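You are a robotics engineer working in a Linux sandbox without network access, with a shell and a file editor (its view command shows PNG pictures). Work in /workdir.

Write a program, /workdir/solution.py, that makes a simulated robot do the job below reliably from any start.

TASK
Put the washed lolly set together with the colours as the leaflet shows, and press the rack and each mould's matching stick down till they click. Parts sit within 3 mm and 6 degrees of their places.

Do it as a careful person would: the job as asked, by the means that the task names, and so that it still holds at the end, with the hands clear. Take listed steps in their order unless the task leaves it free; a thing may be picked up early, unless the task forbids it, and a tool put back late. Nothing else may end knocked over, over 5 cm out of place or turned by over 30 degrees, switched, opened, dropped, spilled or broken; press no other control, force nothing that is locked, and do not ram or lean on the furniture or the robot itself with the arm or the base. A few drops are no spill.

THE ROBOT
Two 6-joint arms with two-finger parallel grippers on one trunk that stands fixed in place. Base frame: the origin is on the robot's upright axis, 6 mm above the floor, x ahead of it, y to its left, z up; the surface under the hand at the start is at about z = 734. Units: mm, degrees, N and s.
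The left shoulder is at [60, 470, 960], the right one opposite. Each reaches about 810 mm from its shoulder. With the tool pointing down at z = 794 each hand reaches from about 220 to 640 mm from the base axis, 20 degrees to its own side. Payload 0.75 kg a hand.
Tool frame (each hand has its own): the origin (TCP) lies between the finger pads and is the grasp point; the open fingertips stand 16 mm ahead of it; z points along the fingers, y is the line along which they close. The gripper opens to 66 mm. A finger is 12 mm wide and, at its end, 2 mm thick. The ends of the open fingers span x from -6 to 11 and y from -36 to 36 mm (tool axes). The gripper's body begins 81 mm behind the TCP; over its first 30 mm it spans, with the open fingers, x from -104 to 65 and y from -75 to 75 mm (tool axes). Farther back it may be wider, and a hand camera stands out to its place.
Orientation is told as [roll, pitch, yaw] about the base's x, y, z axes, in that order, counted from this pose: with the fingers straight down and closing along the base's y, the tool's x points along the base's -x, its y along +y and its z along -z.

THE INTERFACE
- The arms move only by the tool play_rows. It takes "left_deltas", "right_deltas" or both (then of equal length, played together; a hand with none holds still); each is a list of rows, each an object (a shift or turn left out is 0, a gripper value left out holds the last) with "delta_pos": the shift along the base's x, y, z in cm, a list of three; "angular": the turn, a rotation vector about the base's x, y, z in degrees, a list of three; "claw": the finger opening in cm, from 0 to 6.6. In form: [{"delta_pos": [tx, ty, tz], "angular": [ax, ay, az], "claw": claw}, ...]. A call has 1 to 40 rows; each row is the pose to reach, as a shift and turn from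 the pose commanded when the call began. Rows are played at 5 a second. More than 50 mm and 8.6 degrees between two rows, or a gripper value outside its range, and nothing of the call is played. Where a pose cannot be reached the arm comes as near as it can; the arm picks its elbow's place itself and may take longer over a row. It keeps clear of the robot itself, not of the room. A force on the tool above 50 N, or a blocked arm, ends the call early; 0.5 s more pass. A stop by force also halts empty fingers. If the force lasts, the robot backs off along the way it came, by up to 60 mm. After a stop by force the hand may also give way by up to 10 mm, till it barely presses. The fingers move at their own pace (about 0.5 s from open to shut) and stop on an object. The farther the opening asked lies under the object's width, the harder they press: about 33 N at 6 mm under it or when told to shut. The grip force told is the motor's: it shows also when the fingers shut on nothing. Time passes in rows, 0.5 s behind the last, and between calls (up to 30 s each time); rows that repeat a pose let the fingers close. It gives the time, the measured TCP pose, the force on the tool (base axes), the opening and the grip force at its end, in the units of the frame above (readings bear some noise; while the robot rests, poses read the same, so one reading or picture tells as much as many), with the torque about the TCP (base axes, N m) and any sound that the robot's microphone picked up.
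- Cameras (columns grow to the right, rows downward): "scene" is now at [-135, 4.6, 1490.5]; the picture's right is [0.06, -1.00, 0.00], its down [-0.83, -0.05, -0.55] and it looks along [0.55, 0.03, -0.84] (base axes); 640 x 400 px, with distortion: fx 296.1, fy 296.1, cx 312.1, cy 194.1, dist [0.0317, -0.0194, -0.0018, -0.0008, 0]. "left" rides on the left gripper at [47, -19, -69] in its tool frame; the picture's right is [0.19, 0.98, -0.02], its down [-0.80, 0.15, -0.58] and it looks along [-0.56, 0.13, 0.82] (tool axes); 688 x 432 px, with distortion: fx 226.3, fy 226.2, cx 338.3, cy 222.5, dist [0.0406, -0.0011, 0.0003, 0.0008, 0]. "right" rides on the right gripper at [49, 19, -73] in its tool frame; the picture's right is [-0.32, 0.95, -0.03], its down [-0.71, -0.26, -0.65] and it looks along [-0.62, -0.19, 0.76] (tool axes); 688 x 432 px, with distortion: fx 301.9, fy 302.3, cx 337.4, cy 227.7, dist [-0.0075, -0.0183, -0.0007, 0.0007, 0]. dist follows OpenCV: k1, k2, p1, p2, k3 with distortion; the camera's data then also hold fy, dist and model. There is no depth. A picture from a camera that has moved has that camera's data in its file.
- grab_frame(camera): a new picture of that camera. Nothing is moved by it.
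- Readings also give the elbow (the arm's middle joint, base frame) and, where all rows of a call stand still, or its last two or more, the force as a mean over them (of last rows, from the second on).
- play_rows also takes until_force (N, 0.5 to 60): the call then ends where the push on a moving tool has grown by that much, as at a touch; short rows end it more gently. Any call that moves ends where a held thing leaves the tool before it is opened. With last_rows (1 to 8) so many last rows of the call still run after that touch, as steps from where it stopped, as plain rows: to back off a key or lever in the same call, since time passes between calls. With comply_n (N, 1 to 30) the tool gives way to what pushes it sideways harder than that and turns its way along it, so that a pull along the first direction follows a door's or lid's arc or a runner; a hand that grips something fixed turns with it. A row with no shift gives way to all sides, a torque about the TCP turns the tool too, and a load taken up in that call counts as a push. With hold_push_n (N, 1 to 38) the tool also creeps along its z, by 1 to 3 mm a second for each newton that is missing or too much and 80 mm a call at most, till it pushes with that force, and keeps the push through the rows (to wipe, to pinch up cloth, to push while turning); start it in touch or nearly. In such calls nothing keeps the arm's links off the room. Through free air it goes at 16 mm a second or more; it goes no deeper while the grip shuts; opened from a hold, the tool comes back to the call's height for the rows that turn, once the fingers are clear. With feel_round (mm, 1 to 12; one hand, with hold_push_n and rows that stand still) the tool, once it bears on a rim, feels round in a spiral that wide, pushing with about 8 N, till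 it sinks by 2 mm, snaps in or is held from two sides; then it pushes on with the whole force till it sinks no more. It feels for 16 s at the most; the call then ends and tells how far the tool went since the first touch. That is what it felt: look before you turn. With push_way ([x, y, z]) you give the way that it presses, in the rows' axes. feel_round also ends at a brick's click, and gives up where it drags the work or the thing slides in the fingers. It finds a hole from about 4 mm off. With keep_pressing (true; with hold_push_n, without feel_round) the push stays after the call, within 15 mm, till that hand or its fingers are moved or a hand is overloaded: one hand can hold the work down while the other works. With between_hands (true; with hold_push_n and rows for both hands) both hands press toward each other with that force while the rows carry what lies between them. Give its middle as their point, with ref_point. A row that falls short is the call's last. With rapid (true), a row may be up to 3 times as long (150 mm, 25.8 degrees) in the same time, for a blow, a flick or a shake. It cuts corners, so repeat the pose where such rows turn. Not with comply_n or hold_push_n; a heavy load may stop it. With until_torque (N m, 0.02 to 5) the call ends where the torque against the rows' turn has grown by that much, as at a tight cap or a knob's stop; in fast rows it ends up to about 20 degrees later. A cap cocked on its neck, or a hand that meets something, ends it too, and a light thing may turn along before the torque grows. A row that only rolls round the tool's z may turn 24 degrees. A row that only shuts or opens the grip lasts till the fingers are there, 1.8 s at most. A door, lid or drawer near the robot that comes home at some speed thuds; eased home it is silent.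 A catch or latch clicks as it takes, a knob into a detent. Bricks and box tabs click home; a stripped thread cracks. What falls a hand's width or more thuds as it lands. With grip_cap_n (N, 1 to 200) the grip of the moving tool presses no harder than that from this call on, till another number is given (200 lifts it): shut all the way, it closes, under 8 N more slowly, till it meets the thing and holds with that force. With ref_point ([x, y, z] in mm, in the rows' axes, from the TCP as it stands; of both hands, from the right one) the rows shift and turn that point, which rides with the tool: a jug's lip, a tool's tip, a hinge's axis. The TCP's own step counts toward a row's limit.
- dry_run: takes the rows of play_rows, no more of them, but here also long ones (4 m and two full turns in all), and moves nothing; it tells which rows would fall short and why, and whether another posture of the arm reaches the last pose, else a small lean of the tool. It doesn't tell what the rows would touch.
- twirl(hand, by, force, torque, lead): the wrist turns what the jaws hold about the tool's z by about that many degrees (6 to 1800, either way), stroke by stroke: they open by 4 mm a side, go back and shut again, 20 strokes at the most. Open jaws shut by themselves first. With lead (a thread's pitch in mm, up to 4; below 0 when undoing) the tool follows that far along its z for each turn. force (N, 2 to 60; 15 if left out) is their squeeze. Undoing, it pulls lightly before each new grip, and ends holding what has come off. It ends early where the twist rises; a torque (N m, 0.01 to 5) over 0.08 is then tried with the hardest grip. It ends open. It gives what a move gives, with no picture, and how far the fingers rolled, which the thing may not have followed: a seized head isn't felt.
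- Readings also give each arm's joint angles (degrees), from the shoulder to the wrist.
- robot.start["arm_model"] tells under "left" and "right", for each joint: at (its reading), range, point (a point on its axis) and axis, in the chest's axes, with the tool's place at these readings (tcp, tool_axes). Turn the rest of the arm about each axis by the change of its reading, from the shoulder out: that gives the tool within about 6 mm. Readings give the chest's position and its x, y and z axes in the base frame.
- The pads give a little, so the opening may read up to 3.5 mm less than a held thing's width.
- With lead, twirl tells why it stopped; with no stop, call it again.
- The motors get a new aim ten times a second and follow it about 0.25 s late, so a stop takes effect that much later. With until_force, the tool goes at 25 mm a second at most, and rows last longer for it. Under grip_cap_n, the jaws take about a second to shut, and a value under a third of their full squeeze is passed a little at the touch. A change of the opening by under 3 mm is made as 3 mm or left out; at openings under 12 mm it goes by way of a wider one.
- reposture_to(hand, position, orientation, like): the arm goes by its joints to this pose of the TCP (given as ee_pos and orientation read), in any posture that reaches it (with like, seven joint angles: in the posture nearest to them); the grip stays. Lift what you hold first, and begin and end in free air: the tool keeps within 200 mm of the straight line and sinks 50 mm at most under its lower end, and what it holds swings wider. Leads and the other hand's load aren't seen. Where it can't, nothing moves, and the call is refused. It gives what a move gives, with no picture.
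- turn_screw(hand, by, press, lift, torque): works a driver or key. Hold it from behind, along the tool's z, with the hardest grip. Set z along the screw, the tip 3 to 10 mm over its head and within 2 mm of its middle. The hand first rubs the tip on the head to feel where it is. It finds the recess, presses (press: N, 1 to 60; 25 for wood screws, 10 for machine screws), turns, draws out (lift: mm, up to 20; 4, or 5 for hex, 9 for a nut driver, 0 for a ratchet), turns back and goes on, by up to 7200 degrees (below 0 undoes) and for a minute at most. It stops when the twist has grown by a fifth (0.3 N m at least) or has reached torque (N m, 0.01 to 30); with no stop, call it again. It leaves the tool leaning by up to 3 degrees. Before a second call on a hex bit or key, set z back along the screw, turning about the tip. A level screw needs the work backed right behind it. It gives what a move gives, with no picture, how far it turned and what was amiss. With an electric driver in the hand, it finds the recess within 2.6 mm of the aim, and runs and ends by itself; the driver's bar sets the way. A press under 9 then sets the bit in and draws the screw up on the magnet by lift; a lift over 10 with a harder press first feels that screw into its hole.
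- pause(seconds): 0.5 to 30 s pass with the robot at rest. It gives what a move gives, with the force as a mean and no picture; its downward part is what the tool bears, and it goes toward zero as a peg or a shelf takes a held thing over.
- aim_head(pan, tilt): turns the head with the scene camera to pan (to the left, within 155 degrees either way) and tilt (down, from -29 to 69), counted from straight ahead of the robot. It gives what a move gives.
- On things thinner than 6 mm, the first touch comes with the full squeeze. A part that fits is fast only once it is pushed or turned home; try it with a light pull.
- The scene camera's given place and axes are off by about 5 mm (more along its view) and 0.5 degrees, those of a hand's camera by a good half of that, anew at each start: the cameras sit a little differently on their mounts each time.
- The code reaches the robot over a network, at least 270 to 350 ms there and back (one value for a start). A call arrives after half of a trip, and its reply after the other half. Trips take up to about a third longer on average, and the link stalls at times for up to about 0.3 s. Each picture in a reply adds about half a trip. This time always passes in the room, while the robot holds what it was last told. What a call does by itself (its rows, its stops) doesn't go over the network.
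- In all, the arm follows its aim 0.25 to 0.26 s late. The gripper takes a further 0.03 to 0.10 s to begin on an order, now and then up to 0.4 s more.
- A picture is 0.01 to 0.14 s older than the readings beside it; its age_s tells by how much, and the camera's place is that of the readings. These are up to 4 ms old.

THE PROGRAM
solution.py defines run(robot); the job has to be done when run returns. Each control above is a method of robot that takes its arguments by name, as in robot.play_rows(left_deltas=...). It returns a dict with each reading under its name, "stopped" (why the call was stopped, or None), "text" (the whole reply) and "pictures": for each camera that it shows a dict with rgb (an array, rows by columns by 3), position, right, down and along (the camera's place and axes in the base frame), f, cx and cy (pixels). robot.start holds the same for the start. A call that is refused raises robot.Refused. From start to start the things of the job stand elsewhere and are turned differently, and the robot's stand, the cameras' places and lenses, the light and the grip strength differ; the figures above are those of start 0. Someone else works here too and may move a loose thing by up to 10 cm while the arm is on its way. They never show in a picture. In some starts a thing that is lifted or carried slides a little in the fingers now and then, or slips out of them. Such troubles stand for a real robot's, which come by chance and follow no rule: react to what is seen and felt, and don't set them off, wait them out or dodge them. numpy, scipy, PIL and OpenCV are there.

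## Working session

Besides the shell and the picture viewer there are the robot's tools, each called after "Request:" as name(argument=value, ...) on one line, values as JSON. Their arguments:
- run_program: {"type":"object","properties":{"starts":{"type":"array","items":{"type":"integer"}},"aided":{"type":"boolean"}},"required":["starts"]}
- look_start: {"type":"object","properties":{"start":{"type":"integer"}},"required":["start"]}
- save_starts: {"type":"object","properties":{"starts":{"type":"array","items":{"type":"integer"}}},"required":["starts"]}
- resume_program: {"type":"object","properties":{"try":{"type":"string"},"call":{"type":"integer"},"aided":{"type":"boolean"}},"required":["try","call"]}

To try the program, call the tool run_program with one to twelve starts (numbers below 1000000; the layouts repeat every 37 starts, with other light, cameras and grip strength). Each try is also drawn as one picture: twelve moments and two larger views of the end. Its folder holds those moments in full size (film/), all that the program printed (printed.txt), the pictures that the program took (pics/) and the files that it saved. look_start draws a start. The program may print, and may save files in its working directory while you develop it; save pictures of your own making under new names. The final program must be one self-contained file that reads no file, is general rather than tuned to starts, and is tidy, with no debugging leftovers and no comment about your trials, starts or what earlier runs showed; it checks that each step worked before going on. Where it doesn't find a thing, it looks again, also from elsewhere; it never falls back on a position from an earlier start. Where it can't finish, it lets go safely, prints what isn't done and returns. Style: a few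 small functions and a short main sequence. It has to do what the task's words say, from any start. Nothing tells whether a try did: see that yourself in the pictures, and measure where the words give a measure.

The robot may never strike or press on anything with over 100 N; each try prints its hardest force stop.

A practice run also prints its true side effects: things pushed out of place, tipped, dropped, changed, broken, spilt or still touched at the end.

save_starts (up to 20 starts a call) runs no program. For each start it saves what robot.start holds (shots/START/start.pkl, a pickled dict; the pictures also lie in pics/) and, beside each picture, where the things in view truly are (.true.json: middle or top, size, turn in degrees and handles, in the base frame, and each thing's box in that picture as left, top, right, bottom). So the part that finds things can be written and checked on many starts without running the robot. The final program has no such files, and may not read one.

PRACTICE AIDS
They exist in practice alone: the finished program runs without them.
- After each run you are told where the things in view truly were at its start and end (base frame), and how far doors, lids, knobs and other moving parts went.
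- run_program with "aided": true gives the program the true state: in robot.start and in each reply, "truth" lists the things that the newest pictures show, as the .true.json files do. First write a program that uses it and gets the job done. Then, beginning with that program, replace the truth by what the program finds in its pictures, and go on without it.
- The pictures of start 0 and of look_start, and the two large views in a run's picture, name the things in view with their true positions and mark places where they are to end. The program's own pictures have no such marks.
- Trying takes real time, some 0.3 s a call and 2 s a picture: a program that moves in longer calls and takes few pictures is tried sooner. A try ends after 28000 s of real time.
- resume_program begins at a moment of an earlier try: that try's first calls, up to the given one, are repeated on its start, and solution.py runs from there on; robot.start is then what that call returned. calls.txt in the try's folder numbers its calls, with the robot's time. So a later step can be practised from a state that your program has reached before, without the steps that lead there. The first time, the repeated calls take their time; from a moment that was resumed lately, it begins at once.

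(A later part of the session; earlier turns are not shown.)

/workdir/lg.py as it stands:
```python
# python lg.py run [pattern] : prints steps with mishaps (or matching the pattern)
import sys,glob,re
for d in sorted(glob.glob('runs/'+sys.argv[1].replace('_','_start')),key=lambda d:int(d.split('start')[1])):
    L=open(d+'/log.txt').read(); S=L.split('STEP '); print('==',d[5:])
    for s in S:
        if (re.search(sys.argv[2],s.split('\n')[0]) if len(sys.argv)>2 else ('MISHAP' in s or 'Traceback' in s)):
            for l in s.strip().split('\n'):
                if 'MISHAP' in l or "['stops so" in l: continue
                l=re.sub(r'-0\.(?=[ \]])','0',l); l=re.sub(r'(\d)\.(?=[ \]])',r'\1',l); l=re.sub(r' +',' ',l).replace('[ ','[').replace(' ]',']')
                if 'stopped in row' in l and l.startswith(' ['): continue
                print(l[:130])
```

Request:
run_program(starts=[75,44,45,47,52,56,58,64,67,70,72,73])

```text
start 75: the program ran to its end; ended at 1302 s after 550 calls; force stops 0; side effects: none; picture: runs/034_start75/film.png
truly, at the start (base frame, mm): lolly stand middle [536.0, -6.0, 779.0], turned 89.0 degrees; orange lolly mould middle [553.0, 315.0, 778.0], turned -139.0 degrees; blue lolly mould middle [647.0, 24.0, 778.0], turned 25.0 degrees; green lolly mould middle [606.0, 168.0, 778.0], turned -170.0 degrees; purple lolly mould middle [334.0, 242.0, 778.0], turned -68.0 degrees; yellow lolly mould middle [481.0, 163.0, 778.0], turned 94.0 degrees; red lolly mould middle [328.0, 342.0, 778.0], turned 73.0 degrees; lolly rack middle [378.0, 53.0, 755.0], turned -88.0 degrees; orange lolly stick middle [313.0, -226.0, 761.0], turned -45.0 degrees; blue lolly stick middle [626.0, -178.0, 763.0], turned -151.0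 degrees; green lolly stick middle [541.0, -232.0, 792.0], turned -148.0 degrees; purple lolly stick middle [342.0, -285.0, 763.0], turned 87.0 degrees; yellow lolly stick middle [340.0, -107.0, 763.0], turned 79.0 degrees; red lolly stick middle [541.0, -146.0, 792.0], turned 109.0 degrees; stick block middle [461.0, -190.0, 757.0], turned -90.0 degrees; crank grip middle [436.0, -364.0, 754.0], turned 127.0 degrees
truly, at the end (base frame, mm): lolly stand middle [351.0, 21.0, 779.0], turned 89.0 degrees; orange lolly mould middle [320.0, 85.0, 787.0], turned 90.0 degrees; blue lolly mould middle [320.0, 21.0, 787.0], turned -91.0 degrees; green lolly mould middle [318.0, -41.0, 787.0], turned 89.0 degrees; purple lolly mould middle [385.0, 85.0, 787.0], turned 89.0 degrees; yellow lolly mould middle [384.0, 22.0, 787.0], turned 88.0 degrees; red lolly mould middle [383.0, -42.0, 787.0], turned -90.0 degrees; lolly rack middle [351.0, 21.0, 819.0], turned -91.0 degrees; orange lolly stick middle [320.0, 85.0, 816.0], turned -91.0 degrees; blue lolly stick middle [320.0, 21.0, 816.0], turned 89.0 degrees; green lolly stick middle [318.0, -41.0, 816.0], turned -90.0 degrees; purple lolly stick middle [385.0, 85.0, 816.0], turned 89.0 degrees; yellow lolly stick middle [384.0, 22.0, 816.0], turned 90.0 degrees; red lolly stick middle [383.0, -42.0, 816.0], turned -91.0 degrees; green pump head middle [297.0, 458.0, 751.0], turned -57.0 degrees; pump collar middle [392.0, 518.0, 757.0], turned 102.0 degrees
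MB 353 real 1862 cpu 257 mishaps 0 The lolly set is put together.

start 44: the program ran to its end; ended at 1336 s after 597 calls; force stops 0; side effects: none; picture: runs/034_start44/film.png
truly, at the start (base frame, mm): lolly stand middle [531.0, -94.0, 782.0], turned -106.0 degrees; green lolly mould middle [463.0, 180.0, 781.0], turned -97.0 degrees; purple lolly mould middle [348.0, 197.0, 781.0], turned 11.0 degrees; red lolly mould middle [524.0, 100.0, 781.0], turned -46.0 degrees; orange lolly mould middle [627.0, 68.0, 781.0], turned -38.0 degrees; yellow lolly mould middle [657.0, 142.0, 781.0], turned 66.0 degrees; blue lolly mould middle [376.0, 140.0, 781.0], turned 128.0 degrees; lolly rack middle [352.0, -54.0, 760.0], turned -102.0 degrees; green lolly stick middle [527.0, -331.0, 767.0], turned 164.0 degrees; purple lolly stick middle [447.0, -240.0, 767.0], turned 74.0 degrees; red lolly stick middle [480.0, -299.0, 794.0], turned -141.0 degrees; orange lolly stick middle [253.0, -344.0, 767.0], turned -168.0 degrees; yellow lolly stick middle [314.0, -194.0, 767.0], turned 77.0 degrees; blue lolly stick middle [652.0, -275.0, 767.0], turned 60.0 degrees; stick block middle [401.0, -326.0, 762.0], turned -99.0 degrees; washing-up liquid refill bottle middle [494.0, -507.0, 846.0], turned -128.0 degrees
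truly, at the end (base frame, mm): lolly stand middle [354.0, -20.0, 782.0], turned -108.0 degrees; green lolly mould middle [343.0, 45.0, 789.0], turned -108.0 degrees; purple lolly mould middle [326.0, -12.0, 789.0], turned 72.0 degrees; red lolly mould middle [309.0, -67.0, 789.0], turned -108.0 degrees; orange lolly mould middle [399.0, 26.0, 789.0], turned -108.0 degrees; yellow lolly mould middle [381.0, -29.0, 789.0], turned -108.0 degrees; blue lolly mould middle [364.0, -86.0, 789.0], turned -108.0 degrees; lolly rack middle [354.0, -20.0, 818.0], turned -108.0 degrees; green lolly stick middle [344.0, 45.0, 816.0], turned 72.0 degrees; purple lolly stick middle [325.0, -13.0, 816.0], turned -108.0 degrees; red lolly stick middle [309.0, -66.0, 816.0], turned -108.0 degrees; orange lolly stick middle [399.0, 25.0, 816.0], turned -107.0 degrees; yellow lolly stick middle [381.0, -29.0, 816.0], turned 73.0 degrees; blue lolly stick middle [364.0, -87.0, 815.0], turned -108.0 degrees; washing-up liquid refill bottle middle [494.0, -507.0, 846.0], turned -128.0 degrees; crank grip middle [414.0, -517.0, 762.0], turned 101.0 degrees
MB 350 real 2014 cpu 230 mishaps 0 The lolly set is put together.

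start 45: the program ran to its end; ended at 1192 s after 540 calls; force stops 0; side effects: none; picture: runs/034_start45/film.png
truly, at the start (base frame, mm): lolly stand middle [588.0, 97.0, 783.0], turned -79.0 degrees; purple lolly mould middle [587.0, 290.0, 782.0], turned 137.0 degrees; yellow lolly mould middle [445.0, 328.0, 782.0], turned 21.0 degrees; green lolly mould middle [571.0, 359.0, 782.0], turned 179.0 degrees; red lolly mould middle [412.0, 222.0, 782.0], turned -155.0 degrees; orange lolly mould middle [315.0, 218.0, 782.0], turned -41.0 degrees; blue lolly mould middle [351.0, 378.0, 782.0], turned 6.0 degrees; lolly rack middle [400.0, 42.0, 760.0], turned -61.0 degrees; purple lolly stick middle [343.0, -181.0, 768.0], turned -2.0 degrees; yellow lolly stick middle [631.0, -70.0, 768.0], turned 74.0 degrees; green lolly stick middle [686.0, -116.0, 770.0], turned 164.0 degrees; red lolly stick middle [479.0, -107.0, 795.0], turned -162.0 degrees; orange lolly stick middle [445.0, -250.0, 767.0], turned -85.0 degrees; blue lolly stick middle [554.0, -95.0, 795.0], turned 117.0 degrees; pump collar middle [424.0, 404.0, 763.0], turned 100.0 degrees; stick block middle [485.0, -147.0, 762.0], turned -81.0 degrees
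truly, at the end (base frame, mm): lolly stand middle [365.0, 37.0, 783.0], turned -79.0 degrees; purple lolly mould middle [323.0, 89.0, 790.0], turned -79.0 degrees; yellow lolly mould middle [335.0, 30.0, 790.0], turned -77.0 degrees; green lolly mould middle [346.0, -30.0, 790.0], turned 101.0 degrees; red lolly mould middle [383.0, 101.0, 790.0], turned 101.0 degrees; orange lolly mould middle [395.0, 41.0, 790.0], turned -80.0 degrees; blue lolly mould middle [408.0, -17.0, 790.0], turned 101.0 degrees; lolly rack middle [365.0, 37.0, 821.0], turned -79.0 degrees; purple lolly stick middle [323.0, 89.0, 818.0], turned 100.0 degrees; yellow lolly stick middle [335.0, 30.0, 818.0], turned 101.0 degrees; green lolly stick middle [346.0, -30.0, 818.0], turned 101.0 degrees; red lolly stick middle [383.0, 101.0, 818.0], turned -79.0 degrees; orange lolly stick middle [395.0, 41.0, 818.0], turned -79.0 degrees; blue lolly stick middle [408.0, -17.0, 818.0], turned 101.0 degrees; green pump head middle [273.0, 434.0, 757.0], turned -113.0 degrees; pump collar middle [366.0, 538.0, 763.0], turned 62.0 degrees
MB 350 real 1683 cpu 212 mishaps 0 The lolly set is put together.

start 47: the program ran to its end; ended at 1266 s after 567 calls; force stops 0; side effects: none; picture: runs/034_start47/film.png
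truly, at the start (base frame, mm): lolly stand middle [572.0, 75.0, 768.0], turned -88.0 degrees; orange lolly mould middle [461.0, 248.0, 768.0], turned -82.0 degrees; blue lolly mould middle [538.0, 326.0, 768.0], turned -97.0 degrees; green lolly mould middle [400.0, 254.0, 768.0], turned 10.0 degrees; purple lolly mould middle [312.0, 194.0, 768.0], turned 54.0 degrees; yellow lolly mould middle [563.0, 242.0, 768.0], turned 1.0 degrees; red lolly mould middle [339.0, 324.0, 768.0], turned -100.0 degrees; lolly rack middle [406.0, 30.0, 744.0], turned -89.0 degrees; orange lolly stick middle [679.0, -184.0, 752.0], turned 137.0 degrees; blue lolly stick middle [387.0, -268.0, 752.0], turned -120.0 degrees; green lolly stick middle [644.0, -97.0, 752.0], turned -58.0 degrees; purple lolly stick middle [466.0, -114.0, 752.0], turned 119.0 degrees; yellow lolly stick middle [474.0, -287.0, 752.0], turned -79.0 degrees; red lolly stick middle [600.0, -307.0, 759.0], turned 144.0 degrees; stick block middle [504.0, -196.0, 747.0], turned -84.0 degrees; pump collar middle [379.0, 393.0, 746.0], turned 139.0 degrees
truly, at the end (base frame, mm): lolly stand middle [390.0, 3.0, 768.0], turned -87.0 degrees; orange lolly mould middle [356.0, 66.0, 776.0], turned 95.0 degrees; blue lolly mould middle [359.0, 3.0, 776.0], turned 92.0 degrees; green lolly mould middle [362.0, -63.0, 776.0], turned 92.0 degrees; purple lolly mould middle [418.0, 68.0, 776.0], turned -87.0 degrees; yellow lolly mould middle [423.0, 5.0, 776.0], turned -87.0 degrees; red lolly mould middle [426.0, -58.0, 776.0], turned 93.0 degrees; lolly rack middle [390.0, 3.0, 808.0], turned -88.0 degrees; orange lolly stick middle [356.0, 66.0, 805.0], turned 91.0 degrees; blue lolly stick middle [359.0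, 3.0, 805.0], turned -87.0 degrees; green lolly stick middle [362.0, -63.0, 805.0], turned -89.0 degrees; purple lolly stick middle [418.0, 68.0, 805.0], turned 93.0 degrees; yellow lolly stick middle [423.0, 5.0, 805.0], turned -87.0 degrees; red lolly stick middle [426.0, -58.0, 805.0], turned -87.0 degrees; green pump head middle [315.0, 446.0, 741.0], turned -32.0 degrees; pump collar middle [409.0, 458.0, 746.0], turned 149.0 degrees
MB 353 real 1673 cpu 180 mishaps 0 The lolly set is put together.

start 52: the program ran to its end; ended at 1331 s after 595 calls; force stops 0; side effects: none; picture: runs/034_start52/film.png
truly, at the start (base frame, mm): lolly stand middle [585.0, 37.0, 783.0], turned 108.0 degrees; purple lolly mould middle [652.0, 341.0, 783.0], turned 124.0 degrees; yellow lolly mould middle [582.0, 231.0, 783.0], turned -143.0 degrees; red lolly mould middle [528.0, 186.0, 783.0], turned -84.0 degrees; blue lolly mould middle [570.0, 301.0, 783.0], turned 72.0 degrees; orange lolly mould middle [428.0, 315.0, 783.0], turned -141.0 degrees; green lolly mould middle [386.0, 222.0, 783.0], turned 145.0 degrees; lolly rack middle [376.0, 19.0, 762.0], turned -102.0 degrees; purple lolly stick middle [616.0, -131.0, 769.0], turned -83.0 degrees; yellow lolly stick middle [528.0, -113.0, 769.0], turned 69.0 degrees; red lolly stick middle [636.0, -210.0, 769.0], turned 176.0 degrees; blue lolly stick middle [483.0, -281.0, 769.0], turned -52.0 degrees; orange lolly stick middle [326.0, -239.0, 769.0], turned -124.0 degrees; green lolly stick middle [346.0, -161.0, 769.0], turned -168.0 degrees; pump piston middle [513.0, 380.0, 779.0], turned -76.0 degrees; stick block middle [474.0, -197.0, 764.0], turned -87.0 degrees
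truly, at the end (base frame, mm): lolly stand middle [364.0, 23.0, 783.0], turned 91.0 degrees; purple lolly mould middle [335.0, 81.0, 791.0], turned 93.0 degrees; yellow lolly mould middle [336.0, 24.0, 791.0], turned -90.0 degrees; red lolly mould middle [336.0, -34.0, 791.0], turned -90.0 degrees; blue lolly mould middle [392.0, 82.0, 791.0], turned -89.0 degrees; orange lolly mould middle [393.0, 24.0, 791.0], turned -90.0 degrees; green lolly mould middle [393.0, -33.0, 791.0], turned -90.0 degrees; lolly rack middle [364.0, 23.0, 819.0], turned -89.0 degrees; purple lolly stick middle [335.0, 80.0, 817.0], turned 90.0 degrees; yellow lolly stick middle [335.0, 24.0, 817.0], turned 89.0 degrees; red lolly stick middle [336.0, -33.0, 817.0], turned 89.0 degrees; blue lolly stick middle [392.0, 81.0, 817.0], turned -90.0 degrees; orange lolly stick middle [393.0, 25.0, 816.0], turned 90.0 degrees; green lolly stick middle [393.0, -32.0, 817.0], turned 90.0 degrees; pump collar middle [363.0, 486.0, 765.0], turned 75.0 degrees; green pump head middle [282.0, 424.0, 760.0], turned -100.0 degrees
MB 354 real 1924 cpu 205 mishaps 0 The lolly set is put together.

start 56: the program ran to its end; ended at 1463 s after 656 calls; force stops 0; side effects: none; picture: runs/034_start56/film.png
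truly, at the start (base frame, mm): lolly stand middle [572.0, 38.0, 766.0], turned 86.0 degrees; purple lolly mould middle [709.0, 300.0, 765.0], turned -30.0 degrees; yellow lolly mould middle [466.0, 255.0, 766.0], turned 70.0 degrees; orange lolly mould middle [344.0, 209.0, 766.0], turned -90.0 degrees; green lolly mould middle [465.0, 9.0, 766.0], turned 66.0 degrees; blue lolly mould middle [631.0, 253.0, 766.0], turned 129.0 degrees; red lolly mould middle [373.0, 384.0, 766.0], turned -169.0 degrees; lolly rack middle [356.0, 30.0, 745.0], turned 88.0 degrees; purple lolly stick middle [306.0, -140.0, 752.0], turned 29.0 degrees; yellow lolly stick middle [283.0, -202.0, 752.0], turned -64.0 degrees; orange lolly stick middle [596.0, -213.0, 752.0], turned -31.0 degrees; green lolly stick middle [392.0, -281.0, 752.0], turned 50.0 degrees; blue lolly stick middle [526.0, -289.0, 752.0], turned 90.0 degrees; red lolly stick middle [534.0, -147.0, 752.0], turned 71.0 degrees; stick block middle [424.0, -201.0, 747.0], turned -99.0 degrees; crank grip middle [436.0, -373.0, 746.0], turned 46.0 degrees
truly, at the end (base frame, mm): lolly stand middle [347.0, 42.0, 766.0], turned 90.0 degrees; purple lolly mould middle [318.0, 98.0, 773.0], turned 90.0 degrees; yellow lolly mould middle [319.0, 41.0, 773.0], turned -89.0 degrees; orange lolly mould middle [319.0, -14.0, 773.0], turned -90.0 degrees; green lolly mould middle [375.0, 98.0, 773.0], turned -89.0 degrees; blue lolly mould middle [376.0, 42.0, 773.0], turned 90.0 degrees; red lolly mould middle [376.0, -14.0, 773.0], turned -90.0 degrees; lolly rack middle [347.0, 42.0, 801.0], turned 90.0 degrees; purple lolly stick middle [318.0, 98.0, 799.0], turned 91.0 degrees; yellow lolly stick middle [319.0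, 41.0, 799.0], turned -89.0 degrees; orange lolly stick middle [319.0, -15.0, 799.0], turned 89.0 degrees; green lolly stick middle [375.0, 97.0, 799.0], turned 89.0 degrees; blue lolly stick middle [376.0, 41.0, 799.0], turned 90.0 degrees; red lolly stick middle [376.0, -15.0, 799.0], turned 89.0 degrees; drive plate middle [287.0, -465.0, 762.0], turned -93.0 degrees; green pump head middle [404.0, 487.0, 744.0], turned -50.0 degrees
MB 352 real 2035 cpu 191 mishaps 1 The lolly set is put together.

start 58: the program ran to its end; ended at 1384 s after 668 calls; force stops 0; side effects: none; picture: runs/034_start58/film.png
truly, at the start (base frame, mm): lolly stand middle [561.0, 109.0, 777.0], turned -71.0 degrees; yellow lolly mould middle [339.0, 194.0, 776.0], turned 101.0 degrees; green lolly mould middle [405.0, 276.0, 776.0], turned -83.0 degrees; red lolly mould middle [276.0, 384.0, 776.0], turned -19.0 degrees; purple lolly mould middle [548.0, 268.0, 776.0], turned -151.0 degrees; orange lolly mould middle [622.0, 333.0, 776.0], turned 49.0 degrees; blue lolly mould middle [335.0, 291.0, 776.0], turned -62.0 degrees; lolly rack middle [374.0, 46.0, 755.0], turned -88.0 degrees; yellow lolly stick middle [407.0, -102.0, 789.0], turned -57.0 degrees; green lolly stick middle [493.0, -47.0, 762.0], turned 67.0 degrees; red lolly stick middle [615.0, -66.0, 762.0], turned 161.0 degrees; purple lolly stick middle [661.0, -48.0, 762.0], turned -22.0 degrees; orange lolly stick middle [343.0, -193.0, 762.0], turned 13.0 degrees; blue lolly stick middle [514.0, -221.0, 762.0], turned 60.0 degrees; stick block middle [486.0, -134.0, 757.0], turned -84.0 degrees; pump collar middle [397.0, 471.0, 757.0], turned 64.0 degrees
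truly, at the end (base frame, mm): lolly stand middle [352.0, 74.0, 777.0], turned -89.0 degrees; yellow lolly mould middle [320.0, 132.0, 785.0], turned 91.0 degrees; green lolly mould middle [322.0, 73.0, 785.0], turned -88.0 degrees; red lolly mould middle [324.0, 13.0, 785.0], turned 91.0 degrees; purple lolly mould middle [381.0, 134.0, 785.0], turned -88.0 degrees; orange lolly mould middle [382.0, 74.0, 785.0], turned -89.0 degrees; blue lolly mould middle [384.0, 15.0, 785.0], turned 91.0 degrees; lolly rack middle [352.0, 74.0, 814.0], turned -89.0 degrees; yellow lolly stick middle [320.0, 131.0, 812.0], turned -90.0 degrees; green lolly stick middle [322.0, 73.0, 812.0], turned 89.0 degrees; red lolly stick middle [324.0, 13.0, 812.0], turned 91.0 degrees; purple lolly stick middle [662.0, -48.0, 762.0], turned -22.0 degrees; orange lolly stick middle [382.0, 75.0, 812.0], turned 90.0 degrees; blue lolly stick middle [383.0, 16.0, 812.0], turned 91.0 degrees; green pump head middle [278.0, 464.0, 752.0], turned -119.0 degrees; pump collar middle [397.0, 471.0, 757.0], turned 64.0 degrees
MB 355 real 1860 cpu 191 mishaps 13 Not in place: purple stick

start 64: the program ran to its end; ended at 1203 s after 547 calls; force stops 0; side effects: none; picture: runs/034_start64/film.png
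truly, at the start (base frame, mm): lolly stand middle [564.0, -166.0, 781.0], turned -103.0 degrees; purple lolly mould middle [592.0, 25.0, 780.0], turned -49.0 degrees; yellow lolly mould middle [302.0, -277.0, 780.0], turned -178.0 degrees; red lolly mould middle [341.0, 110.0, 780.0], turned 71.0 degrees; blue lolly mould middle [512.0, 32.0, 780.0], turned 27.0 degrees; orange lolly mould middle [386.0, 167.0, 780.0], turned -160.0 degrees; green lolly mould middle [415.0, 74.0, 780.0], turned 111.0 degrees; lolly rack middle [387.0, -142.0, 758.0], turned 77.0 degrees; purple lolly stick middle [650.0, -458.0, 765.0], turned -44.0 degrees; yellow lolly stick middle [320.0, -325.0, 766.0], turned -54.0 degrees; red lolly stick middle [370.0, -462.0, 765.0], turned -121.0 degrees; blue lolly stick middle [462.0, -471.0, 765.0], turned 86.0 degrees; orange lolly stick middle [604.0, -337.0, 766.0], turned -83.0 degrees; green lolly stick middle [332.0, -394.0, 780.0], turned 82.0 degrees; stick block middle [436.0, -383.0, 760.0], turned -96.0 degrees; pump collar middle [445.0, 211.0, 760.0], turned 92.0 degrees
truly, at the end (base frame, mm): lolly stand middle [368.0, -3.0, 781.0], turned -92.0 degrees; purple lolly mould middle [340.0, 58.0, 788.0], turned -93.0 degrees; yellow lolly mould middle [338.0, -2.0, 788.0], turned -92.0 degrees; red lolly mould middle [335.0, -64.0, 788.0], turned 88.0 degrees; blue lolly mould middle [401.0, 55.0, 788.0], turned 87.0 degrees; orange lolly mould middle [399.0, -4.0, 788.0], turned 89.0 degrees; green lolly mould middle [396.0, -66.0, 788.0], turned 87.0 degrees; lolly rack middle [368.0, -3.0, 819.0], turned 88.0 degrees; purple lolly stick middle [340.0, 58.0, 816.0], turned -93.0 degrees; yellow lolly stick middle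 [338.0, -2.0, 816.0], turned 87.0 degrees; red lolly stick middle [335.0, -64.0, 816.0], turned -92.0 degrees; blue lolly stick middle [401.0, 55.0, 816.0], turned -92.0 degrees; orange lolly stick middle [399.0, -4.0, 816.0], turned -94.0 degrees; green lolly stick middle [396.0, -66.0, 816.0], turned 86.0 degrees; drip grid middle [405.0, 523.0, 756.0], turned -95.0 degrees; stick block middle [436.0, -383.0, 760.0], turned -96.0 degrees
MB 350 real 1779 cpu 220 mishaps 1 The lolly set is put together.

start 67: the program ran to its end; ended at 1286 s after 572 calls; force stops 0; side effects: none; picture: runs/034_start67/film.png
truly, at the start (base frame, mm): lolly stand middle [514.0, 1.0, 766.0], turned -87.0 degrees; yellow lolly mould middle [540.0, 315.0, 766.0], turned -176.0 degrees; green lolly mould middle [342.0, 273.0, 766.0], turned -18.0 degrees; red lolly mould middle [578.0, 174.0, 766.0], turned -9.0 degrees; purple lolly mould middle [514.0, 206.0, 766.0], turned -63.0 degrees; orange lolly mould middle [625.0, -62.0, 766.0], turned -106.0 degrees; blue lolly mould middle [679.0, 259.0, 766.0], turned -124.0 degrees; lolly rack middle [355.0, 49.0, 745.0], turned -99.0 degrees; yellow lolly stick middle [528.0, -180.0, 752.0], turned 144.0 degrees; green lolly stick middle [354.0, -110.0, 752.0], turned 84.0 degrees; red lolly stick middle [592.0, -167.0, 750.0], turned -69.0 degrees; purple lolly stick middle [553.0, -275.0, 752.0], turned -64.0 degrees; orange lolly stick middle [356.0, -289.0, 752.0], turned -96.0 degrees; blue lolly stick middle [269.0, -176.0, 752.0], turned 163.0 degrees; stick block middle [405.0, -200.0, 747.0], turned -98.0 degrees; crank grip middle [418.0, -413.0, 747.0], turned 54.0 degrees
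truly, at the end (base frame, mm): lolly stand middle [343.0, 53.0, 766.0], turned -90.0 degrees; yellow lolly mould middle [315.0, 110.0, 774.0], turned 90.0 degrees; green lolly mould middle [314.0, 54.0, 774.0], turned -91.0 degrees; red lolly mould middle [314.0, -3.0, 774.0], turned -90.0 degrees; purple lolly mould middle [372.0, 110.0, 774.0], turned -90.0 degrees; orange lolly mould middle [372.0, 53.0, 774.0], turned -91.0 degrees; blue lolly mould middle [371.0, -4.0, 774.0], turned 90.0 degrees; lolly rack middle [343.0, 53.0, 802.0], turned -90.0 degrees; yellow lolly stick middle [315.0, 110.0, 800.0], turned 90.0 degrees; green lolly stick middle [314.0, 54.0, 800.0], turned -90.0 degrees; red lolly stick middle [314.0, -4.0, 800.0], turned 90.0 degrees; purple lolly stick middle [372.0, 110.0, 800.0], turned -91.0 degrees; orange lolly stick middle [372.0, 53.0, 800.0], turned -91.0 degrees; blue lolly stick middle [371.0, -4.0, 800.0], turned -90.0 degrees; drive plate middle [305.0, -430.0, 759.0], turned -107.0 degrees; green pump head middle [366.0, 412.0, 743.0], turned -50.0 degrees
MB 350 real 2034 cpu 261 mishaps 1 The lolly set is put together.

start 70: the program ran to its end; ended at 1253 s after 557 calls; force stops 0; side effects: none; picture: runs/034_start70/film.png
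truly, at the start (base frame, mm): lolly stand middle [592.0, 24.0, 764.0], turned 78.0 degrees; purple lolly mould middle [422.0, 328.0, 764.0], turned -162.0 degrees; yellow lolly mould middle [579.0, 252.0, 764.0], turned -11.0 degrees; green lolly mould middle [408.0, 91.0, 764.0], turned -65.0 degrees; red lolly mould middle [534.0, 308.0, 764.0], turned -31.0 degrees; orange lolly mould middle [471.0, 241.0, 764.0], turned 28.0 degrees; blue lolly mould middle [636.0, 175.0, 764.0], turned 146.0 degrees; lolly rack middle [381.0, -8.0, 743.0], turned -8.0 degrees; purple lolly stick middle [531.0, -121.0, 750.0], turned 74.0 degrees; yellow lolly stick middle [301.0, -127.0, 750.0], turned 179.0 degrees; green lolly stick middle [520.0, -278.0, 750.0], turned 76.0 degrees; red lolly stick middle [603.0, -166.0, 750.0], turned -115.0 degrees; orange lolly stick middle [405.0, -318.0, 750.0], turned 73.0 degrees; blue lolly stick middle [441.0, -150.0, 776.0], turned 16.0 degrees; stick block middle [436.0, -188.0, 745.0], turned -98.0 degrees; crank grip middle [390.0, -352.0, 745.0], turned 143.0 degrees
truly, at the end (base frame, mm): lolly stand middle [376.0, 33.0, 764.0], turned 81.0 degrees; purple lolly mould middle [356.0, 92.0, 771.0], turned 81.0 degrees; yellow lolly mould middle [347.0, 37.0, 771.0], turned -100.0 degrees; green lolly mould middle [339.0, -19.0, 771.0], turned 81.0 degrees; red lolly mould middle [413.0, 83.0, 771.0], turned -99.0 degrees; orange lolly mould middle [404.0, 28.0, 771.0], turned -99.0 degrees; blue lolly mould middle [395.0, -27.0, 771.0], turned 81.0 degrees; lolly rack middle [376.0, 33.0, 800.0], turned 81.0 degrees; purple lolly stick middle [356.0, 92.0, 797.0], turned 81.0 degrees; yellow lolly stick middle [347.0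, 37.0, 797.0], turned 81.0 degrees; green lolly stick middle [339.0, -20.0, 797.0], turned 81.0 degrees; red lolly stick middle [413.0, 83.0, 797.0], turned -99.0 degrees; orange lolly stick middle [404.0, 29.0, 797.0], turned -99.0 degrees; blue lolly stick middle [395.0, -27.0, 797.0], turned 81.0 degrees; green pump head middle [362.0, 448.0, 741.0], turned -76.0 degrees; drive plate middle [315.0, -473.0, 757.0], turned -124.0 degrees
MB 356 real 1879 cpu 213 mishaps 0 The lolly set is put together.

start 72: the program ran to its end; ended at 1316 s after 630 calls; force stops 0; side effects: none; picture: runs/034_start72/film.png
truly, at the start (base frame, mm): lolly stand middle [565.0, -23.0, 782.0], turned -102.0 degrees; purple lolly mould middle [444.0, 236.0, 781.0], turned -166.0 degrees; yellow lolly mould middle [482.0, 171.0, 781.0], turned -55.0 degrees; green lolly mould middle [596.0, 239.0, 781.0], turned 89.0 degrees; red lolly mould middle [407.0, 316.0, 781.0], turned 21.0 degrees; orange lolly mould middle [604.0, 165.0, 781.0], turned -17.0 degrees; blue lolly mould middle [682.0, 179.0, 781.0], turned 157.0 degrees; lolly rack middle [398.0, 1.0, 758.0], turned -105.0 degrees; purple lolly stick middle [635.0, -291.0, 766.0], turned 43.0 degrees; yellow lolly stick middle [266.0, -177.0, 766.0], turned 123.0 degrees; green lolly stick middle [573.0, -196.0, 762.0], turned 142.0 degrees; red lolly stick middle [466.0, -380.0, 766.0], turned 83.0 degrees; orange lolly stick middle [581.0, -255.0, 760.0], turned 37.0 degrees; blue lolly stick middle [528.0, -164.0, 772.0], turned 16.0 degrees; stick block middle [430.0, -228.0, 760.0], turned -104.0 degrees; pump collar middle [486.0, 332.0, 760.0], turned 68.0 degrees
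truly, at the end (base frame, mm): lolly stand middle [369.0, 0.0, 782.0], turned -101.0 degrees; purple lolly mould middle [352.0, 69.0, 790.0], turned -102.0 degrees; yellow lolly mould middle [339.0, 7.0, 790.0], turned 78.0 degrees; green lolly mould middle [324.0, -58.0, 790.0], turned -102.0 degrees; red lolly mould middle [415.0, 56.0, 790.0], turned 79.0 degrees; orange lolly mould middle [401.0, -7.0, 790.0], turned -103.0 degrees; blue lolly mould middle [387.0, -71.0, 790.0], turned 78.0 degrees; lolly rack middle [369.0, 0.0, 822.0], turned -102.0 degrees; purple lolly stick middle [352.0, 69.0, 819.0], turned -102.0 degrees; yellow lolly stick middle [339.0, 7.0, 819.0], turned 79.0 degrees; green lolly stick middle [324.0, -58.0, 819.0], turned -101.0 degrees; red lolly stick middle [415.0, 56.0, 819.0], turned 78.0 degrees; orange lolly stick middle [401.0, -7.0, 819.0], turned 79.0 degrees; blue lolly stick middle [387.0, -71.0, 819.0], turned 78.0 degrees; drive plate middle [292.0, -441.0, 770.0], turned -74.0 degrees; crank grip middle [378.0, -379.0, 759.0], turned 50.0 degrees
MB 354 real 1932 cpu 252 mishaps 0 The lolly set is put together.

start 73: the program ran to its end; ended at 1345 s after 634 calls; force stops 0; side effects: none; picture: runs/034_start73/film.png
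truly, at the start (base frame, mm): lolly stand middle [571.0, 2.0, 777.0], turned -110.0 degrees; yellow lolly mould middle [568.0, 158.0, 777.0], turned -133.0 degrees; green lolly mould middle [437.0, 339.0, 777.0], turned 112.0 degrees; red lolly mould middle [517.0, 291.0, 777.0], turned -52.0 degrees; purple lolly mould middle [633.0, 185.0, 777.0], turned -38.0 degrees; orange lolly mould middle [584.0, 228.0, 777.0], turned 52.0 degrees; blue lolly mould middle [506.0, 173.0, 777.0], turned 79.0 degrees; lolly rack middle [386.0, 12.0, 757.0], turned -90.0 degrees; yellow lolly stick middle [495.0, -121.0, 769.0], turned 32.0 degrees; green lolly stick middle [607.0, -170.0, 764.0], turned 147.0 degrees; red lolly stick middle [573.0, -256.0, 764.0], turned -112.0 degrees; purple lolly stick middle [547.0, -317.0, 764.0], turned -100.0 degrees; orange lolly stick middle [288.0, -248.0, 764.0], turned -140.0 degrees; blue lolly stick middle [309.0, -152.0, 764.0], turned 107.0 degrees; stick block middle [439.0, -213.0, 758.0], turned -100.0 degrees; crank grip middle [405.0, -368.0, 758.0], turned 37.0 degrees
truly, at the end (base frame, mm): lolly stand middle [390.0, 18.0, 777.0], turned -89.0 degrees; yellow lolly mould middle [361.0, 74.0, 784.0], turned 91.0 degrees; green lolly mould middle [361.0, 18.0, 784.0], turned -89.0 degrees; red lolly mould middle [363.0, -37.0, 784.0], turned -89.0 degrees; purple lolly mould middle [417.0, 75.0, 784.0], turned -89.0 degrees; orange lolly mould middle [417.0, 19.0, 784.0], turned -89.0 degrees; blue lolly mould middle [419.0, -38.0, 784.0], turned 91.0 degrees; lolly rack middle [390.0, 18.0, 812.0], turned -89.0 degrees; yellow lolly stick middle [361.0, 73.0, 810.0], turned 90.0 degrees; green lolly stick middle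 [361.0, 18.0, 810.0], turned -89.0 degrees; red lolly stick middle [363.0, -36.0, 810.0], turned -89.0 degrees; purple lolly stick middle [417.0, 75.0, 810.0], turned 92.0 degrees; orange lolly stick middle [417.0, 18.0, 810.0], turned -89.0 degrees; blue lolly stick middle [419.0, -37.0, 810.0], turned 91.0 degrees; drive plate middle [314.0, -447.0, 772.0], turned -91.0 degrees; crank grip middle [405.0, -368.0, 758.0], turned 37.0 degrees
MB 353 real 1931 cpu 177 mishaps 2 The lolly set is put together.
```

```bash
cd /workdir; python lg.py '034_*' | grep -v '^ push' | cut -c1-110 | grep -v '^ see .* \(0\.[89][0-9]*\|1\.0\) \[' | uniq | head -90; grep STEP runs/034_start58/log.txt | tail -12 | tr '\n' ';'; grep -h " pick " runs/03[234]*/log.txt | awk '{print $5, $2, $3, $4}' | grep -v rack | sort -rn | head -20 | tr '\n' ';'
```

```text
== 034_start44
== 034_start45
== 034_start47
== 034_start52
== 034_start56
put_in purple mould 298 680.9
 search purple mould [713.9 299.5 763.3] 3 0.53 [0 0 1 713 298.8 733.6] 304
 pick purple mould left 60.6 256 [0.9 0 -0.3 703.8 299 799.9]
 see purple mould 1 0.65 [0.8 0.9 0 0 0 0.5] 307
 see purple mould 1 0.55 [-4.1 -1.8 0 0 0 -0.1] 310
the purple mould is not where it was
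 search purple mould [711.7 298.5 763.3] 3 0.44 [0 0 1 713.2 299.2 733.2] 319
 search purple mould [711.7 298.5 763.3] 4 0.62 [0 0 1 713.4 299.6 733.4] 327
 pick purple mould left 66.3 256 [0.9 0 -0.3 703.9 299.2 799.6]
 see purple mould 1 0.57 [0 0.8 0 0 0 0] 330
 see purple mould 1 0.52 [-0.4 0.6 0 0 0 3.3] 333
 shut left purple mould 28.2 40.7 -30 [0.7 0.8 -0.2 -0.3 0.1 0.2] 335 786.9
 meet 29.1 224 [-0.9 0.4 0.1]
 see purple mould 2 0.63 [1.6 0.1 0.5 0 0.1 2.4] 342
 see purple mould 3 0.65 [0.8 1 0 0.1 -0.2 5.9] 344
 shut right purple mould 23.7 24.4 0 [-0.4 -0.5 -0.8 0.3 -0.3 -0.2] 347 825.7
 meet 12.4 42 [0 0.5 0.9]
 shut left purple mould 27.4 31.6 0 [-1.3 0.3 1.2 0.2 0.1 -0.1] 361 853.8
 down [0.4 0.3 0.7 0 -0.1 -0.1] [-1.3 2 9.5]
SEATED purple mould [0.8 0.6 -0.4 0 -0.2 -0.2] 376 887.6
== 034_start58
seat_rack rack 101 190.9
 pick rack left 13.1 49 [-0.3 0 -1 368.3 151.1 766.7]
 shut left rack 7.0 7.0 0 [0.2 0.2 -0.2 0.1 0.1 0.2] 108 236.9
 LAG left [4 -2.6 7.8] 1 [-16.9 5.8 -1] 122
 rack [-2.2 -2.7 12.5 -0.1 0.8 0] [9.1 -1.7 17.7]
 rack [-2.4 -3.2 13 -0.2 1.2 0.1] [12.2 -1.4 16.4]
 rack [-2.3 -3.1 14.3 -0.2 1.8 0.2] [10.5 -3.8 13.1]
 rack [-5.1 -3.5 13.4 -0.2 1.2 -0.3] [-11.4 7.6 9.9]
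 rack [-4.8 -4 14 -0.2 1.6 -0.1] [0.9 -0.9 12.5]
the rack doesn't go onto the pegs
 rack [-0.6 0.1 1.6 -0.1 0.6 0.2] [5.5 -1.2 6.2]
put_in purple stick 569 1161.6
 ROUTE right 0.4 569
 search purple stick [658.7 -51.9 771.2] 3 0.8 [-0.3 -0.9 -0.4 659 -51.2 758.7] 576
 pick purple stick left inf 0 [-0.9 0.3 -0.2 658.6 -72.1 752.1]
the purple stick is out of the hands' reach
 search purple stick [658.7 -52 771.2] 3 0.79 [-0.3 -0.9 -0.4 658.8 -51.3 759.3] 584
 pick purple stick left inf 0 [-1 0.2 -0.1 658.5 -72 751.9]
the purple stick is out of the hands' reach
 search purple stick [658.4 -52.2 771.2] 3 0.81 [-0.3 -0.9 -0.4 659 -51.2 758.9] 592
 pick purple stick left inf 0 [-1 0.2 -0.1 658.8 -71.8 751.3]
the purple stick is out of the hands' reach
 search purple stick [658.7 -52 771.2] 3 0.83 [-0.3 -0.9 -0.4 659 -51.1 759.2] 600
 pick purple stick left inf 0 [-1 0.2 -0.1 658.8 -71.6 751.4]
the purple stick is out of the hands' reach
put_in purple stick 602 1237.8
 search purple stick [658.7 -51.9 771.2] 3 0.83 [-0.3 -0.9 -0.4 659.1 -51.1 758.9] 608
 pick purple stick left inf 0 [-1 0.2 -0.1 659 -71.6 751.1]
the purple stick is out of the hands' reach
 search purple stick [658.8 -51.9 771.2] 3 0.8 [-0.3 -0.9 -0.4 659 -51.1 759.2] 616
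 pick purple stick left inf 0 [-1 0.2 -0.1 658.8 -71.6 751.4]
the purple stick is out of the hands' reach
 search purple stick [658.7 -51.9 771.2] 3 0.81 [-0.3 -0.9 -0.4 659.3 -51.1 758.7] 624
 pick purple stick left inf 0 [-1 0.2 -0.1 659.1 -71.6 751]
the purple stick is out of the hands' reach
 search purple stick [659 -51.9 771.2] 3 0.85 [-0.3 -0.9 -0.4 659.2 -51.2 758.8] 632
 pick purple stick left inf 0 [-1 0.2 -0.1 659 -71.7 751.1]
the purple stick is out of the hands' reach
put_in purple stick 634 1306.1
 search purple stick [658.9 -52 771.2] 3 0.79 [-0.3 -0.9 -0.4 659.1 -51.2 759.1] 640
 pick purple stick left inf 0 [-1 0.2 -0.1 658.9 -71.7 751.3]
the purple stick is out of the hands' reach
 search purple stick [658.8 -52.1 771.2] 3 0.82 [-0.3 -0.9 -0.4 659.3 -51.1 758.9] 648
 pick purple stick left inf 0 [-1 0.2 -0.1 659.1 -71.6 751.1]
the purple stick is out of the hands' reach
 search purple stick [658.9 -51.9 771.2] 3 0.81 [-0.3 -0.9 -0.4 659.1 -51.1 759.1] 656
 pick purple stick left inf 0 [-1 0.2 -0.1 658.9 -71.6 751.3]
the purple stick is out of the hands' reach
 search purple stick [658.8 -51.9 771.2] 3 0.8 [-0.3 -0.9 -0.4 659.1 -51.2 758.9] 664
 pick purple stick left inf 0 [-1 0.2 -0.1 658.9 -71.7 751.2]
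the purple stick is out of the hands' reach
== 034_start64
put_in purple stick 398 881.8
 search purple stick [643 -463.3 774.9] 3 0.85 [-0.7 -0.7 -0.4 643.5 -462.5 762] 404
 pick purple stick right 24.6 946 [0.5 -0.5 -0.7 655.1 -440.8 778.2]
 shut right purple stick 6.8 7.9 0 [-0.7 -0.6 -0.6 0.1 -0.2 -0.1] 410 918.7
 meet 9.7 1152 [0.2 0.9 0.4]
 see purple stick 2 0.2 [-3.8 2.6 -2.9 -0.9 1.4 0.4] 415
the purple stick is not where it was
 search purple stick [411.5 -0.2 940.2] 3 0.84 [-0.1 0.7 -0.7 400.1 0 908.7] 423
 meet 9.8 10 [0 1 0.1]
 shut left purple stick 11.2 12.2 0 [-0.1 0.4 0 0 -0.3 0.2] 432 971.7
 [450 t1008.0] None ['heard: snap']
 pressed True [0.6 -1.1 0 -0.2 -0.3 -0.2] [0.5 -1.8 7.3]
STEP put_in red mould 327 673.7;STEP draw_near rack 349 713.5;STEP put_in orange stick 349 713.5;STEP put_in blue stick 394 811.3;STEP put_in yellow stick 444 910.4;STEP draw_near rack 482 981.3;STEP put_in green stick 482 981.3;STEP put_in red stick 527 1066.7;STEP put_in purple stick 569 1161.6;STEP put_in purple stick 602 1237.8;STEP put_in purple stick 634 1306.1;STEP withdraw 666 1374.3;110.7 green stick right;101.9 green stick right;66.3 purple mould left;65.6 red stick right;61.4 red stick right;60.6 purple mould left;59.5 red stick left;59.2 yellow mould left;58.7 yellow mould left;58.7 purple stick right;58.3 green stick right;55.2 orange stick right;54.0 blue mould left;51.0 red mould left;50.7 orange mould right;50.4 orange stick right;50.2 red mould left;50.0 green mould left;49.8 green mould left;48.7 blue stick right;
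```

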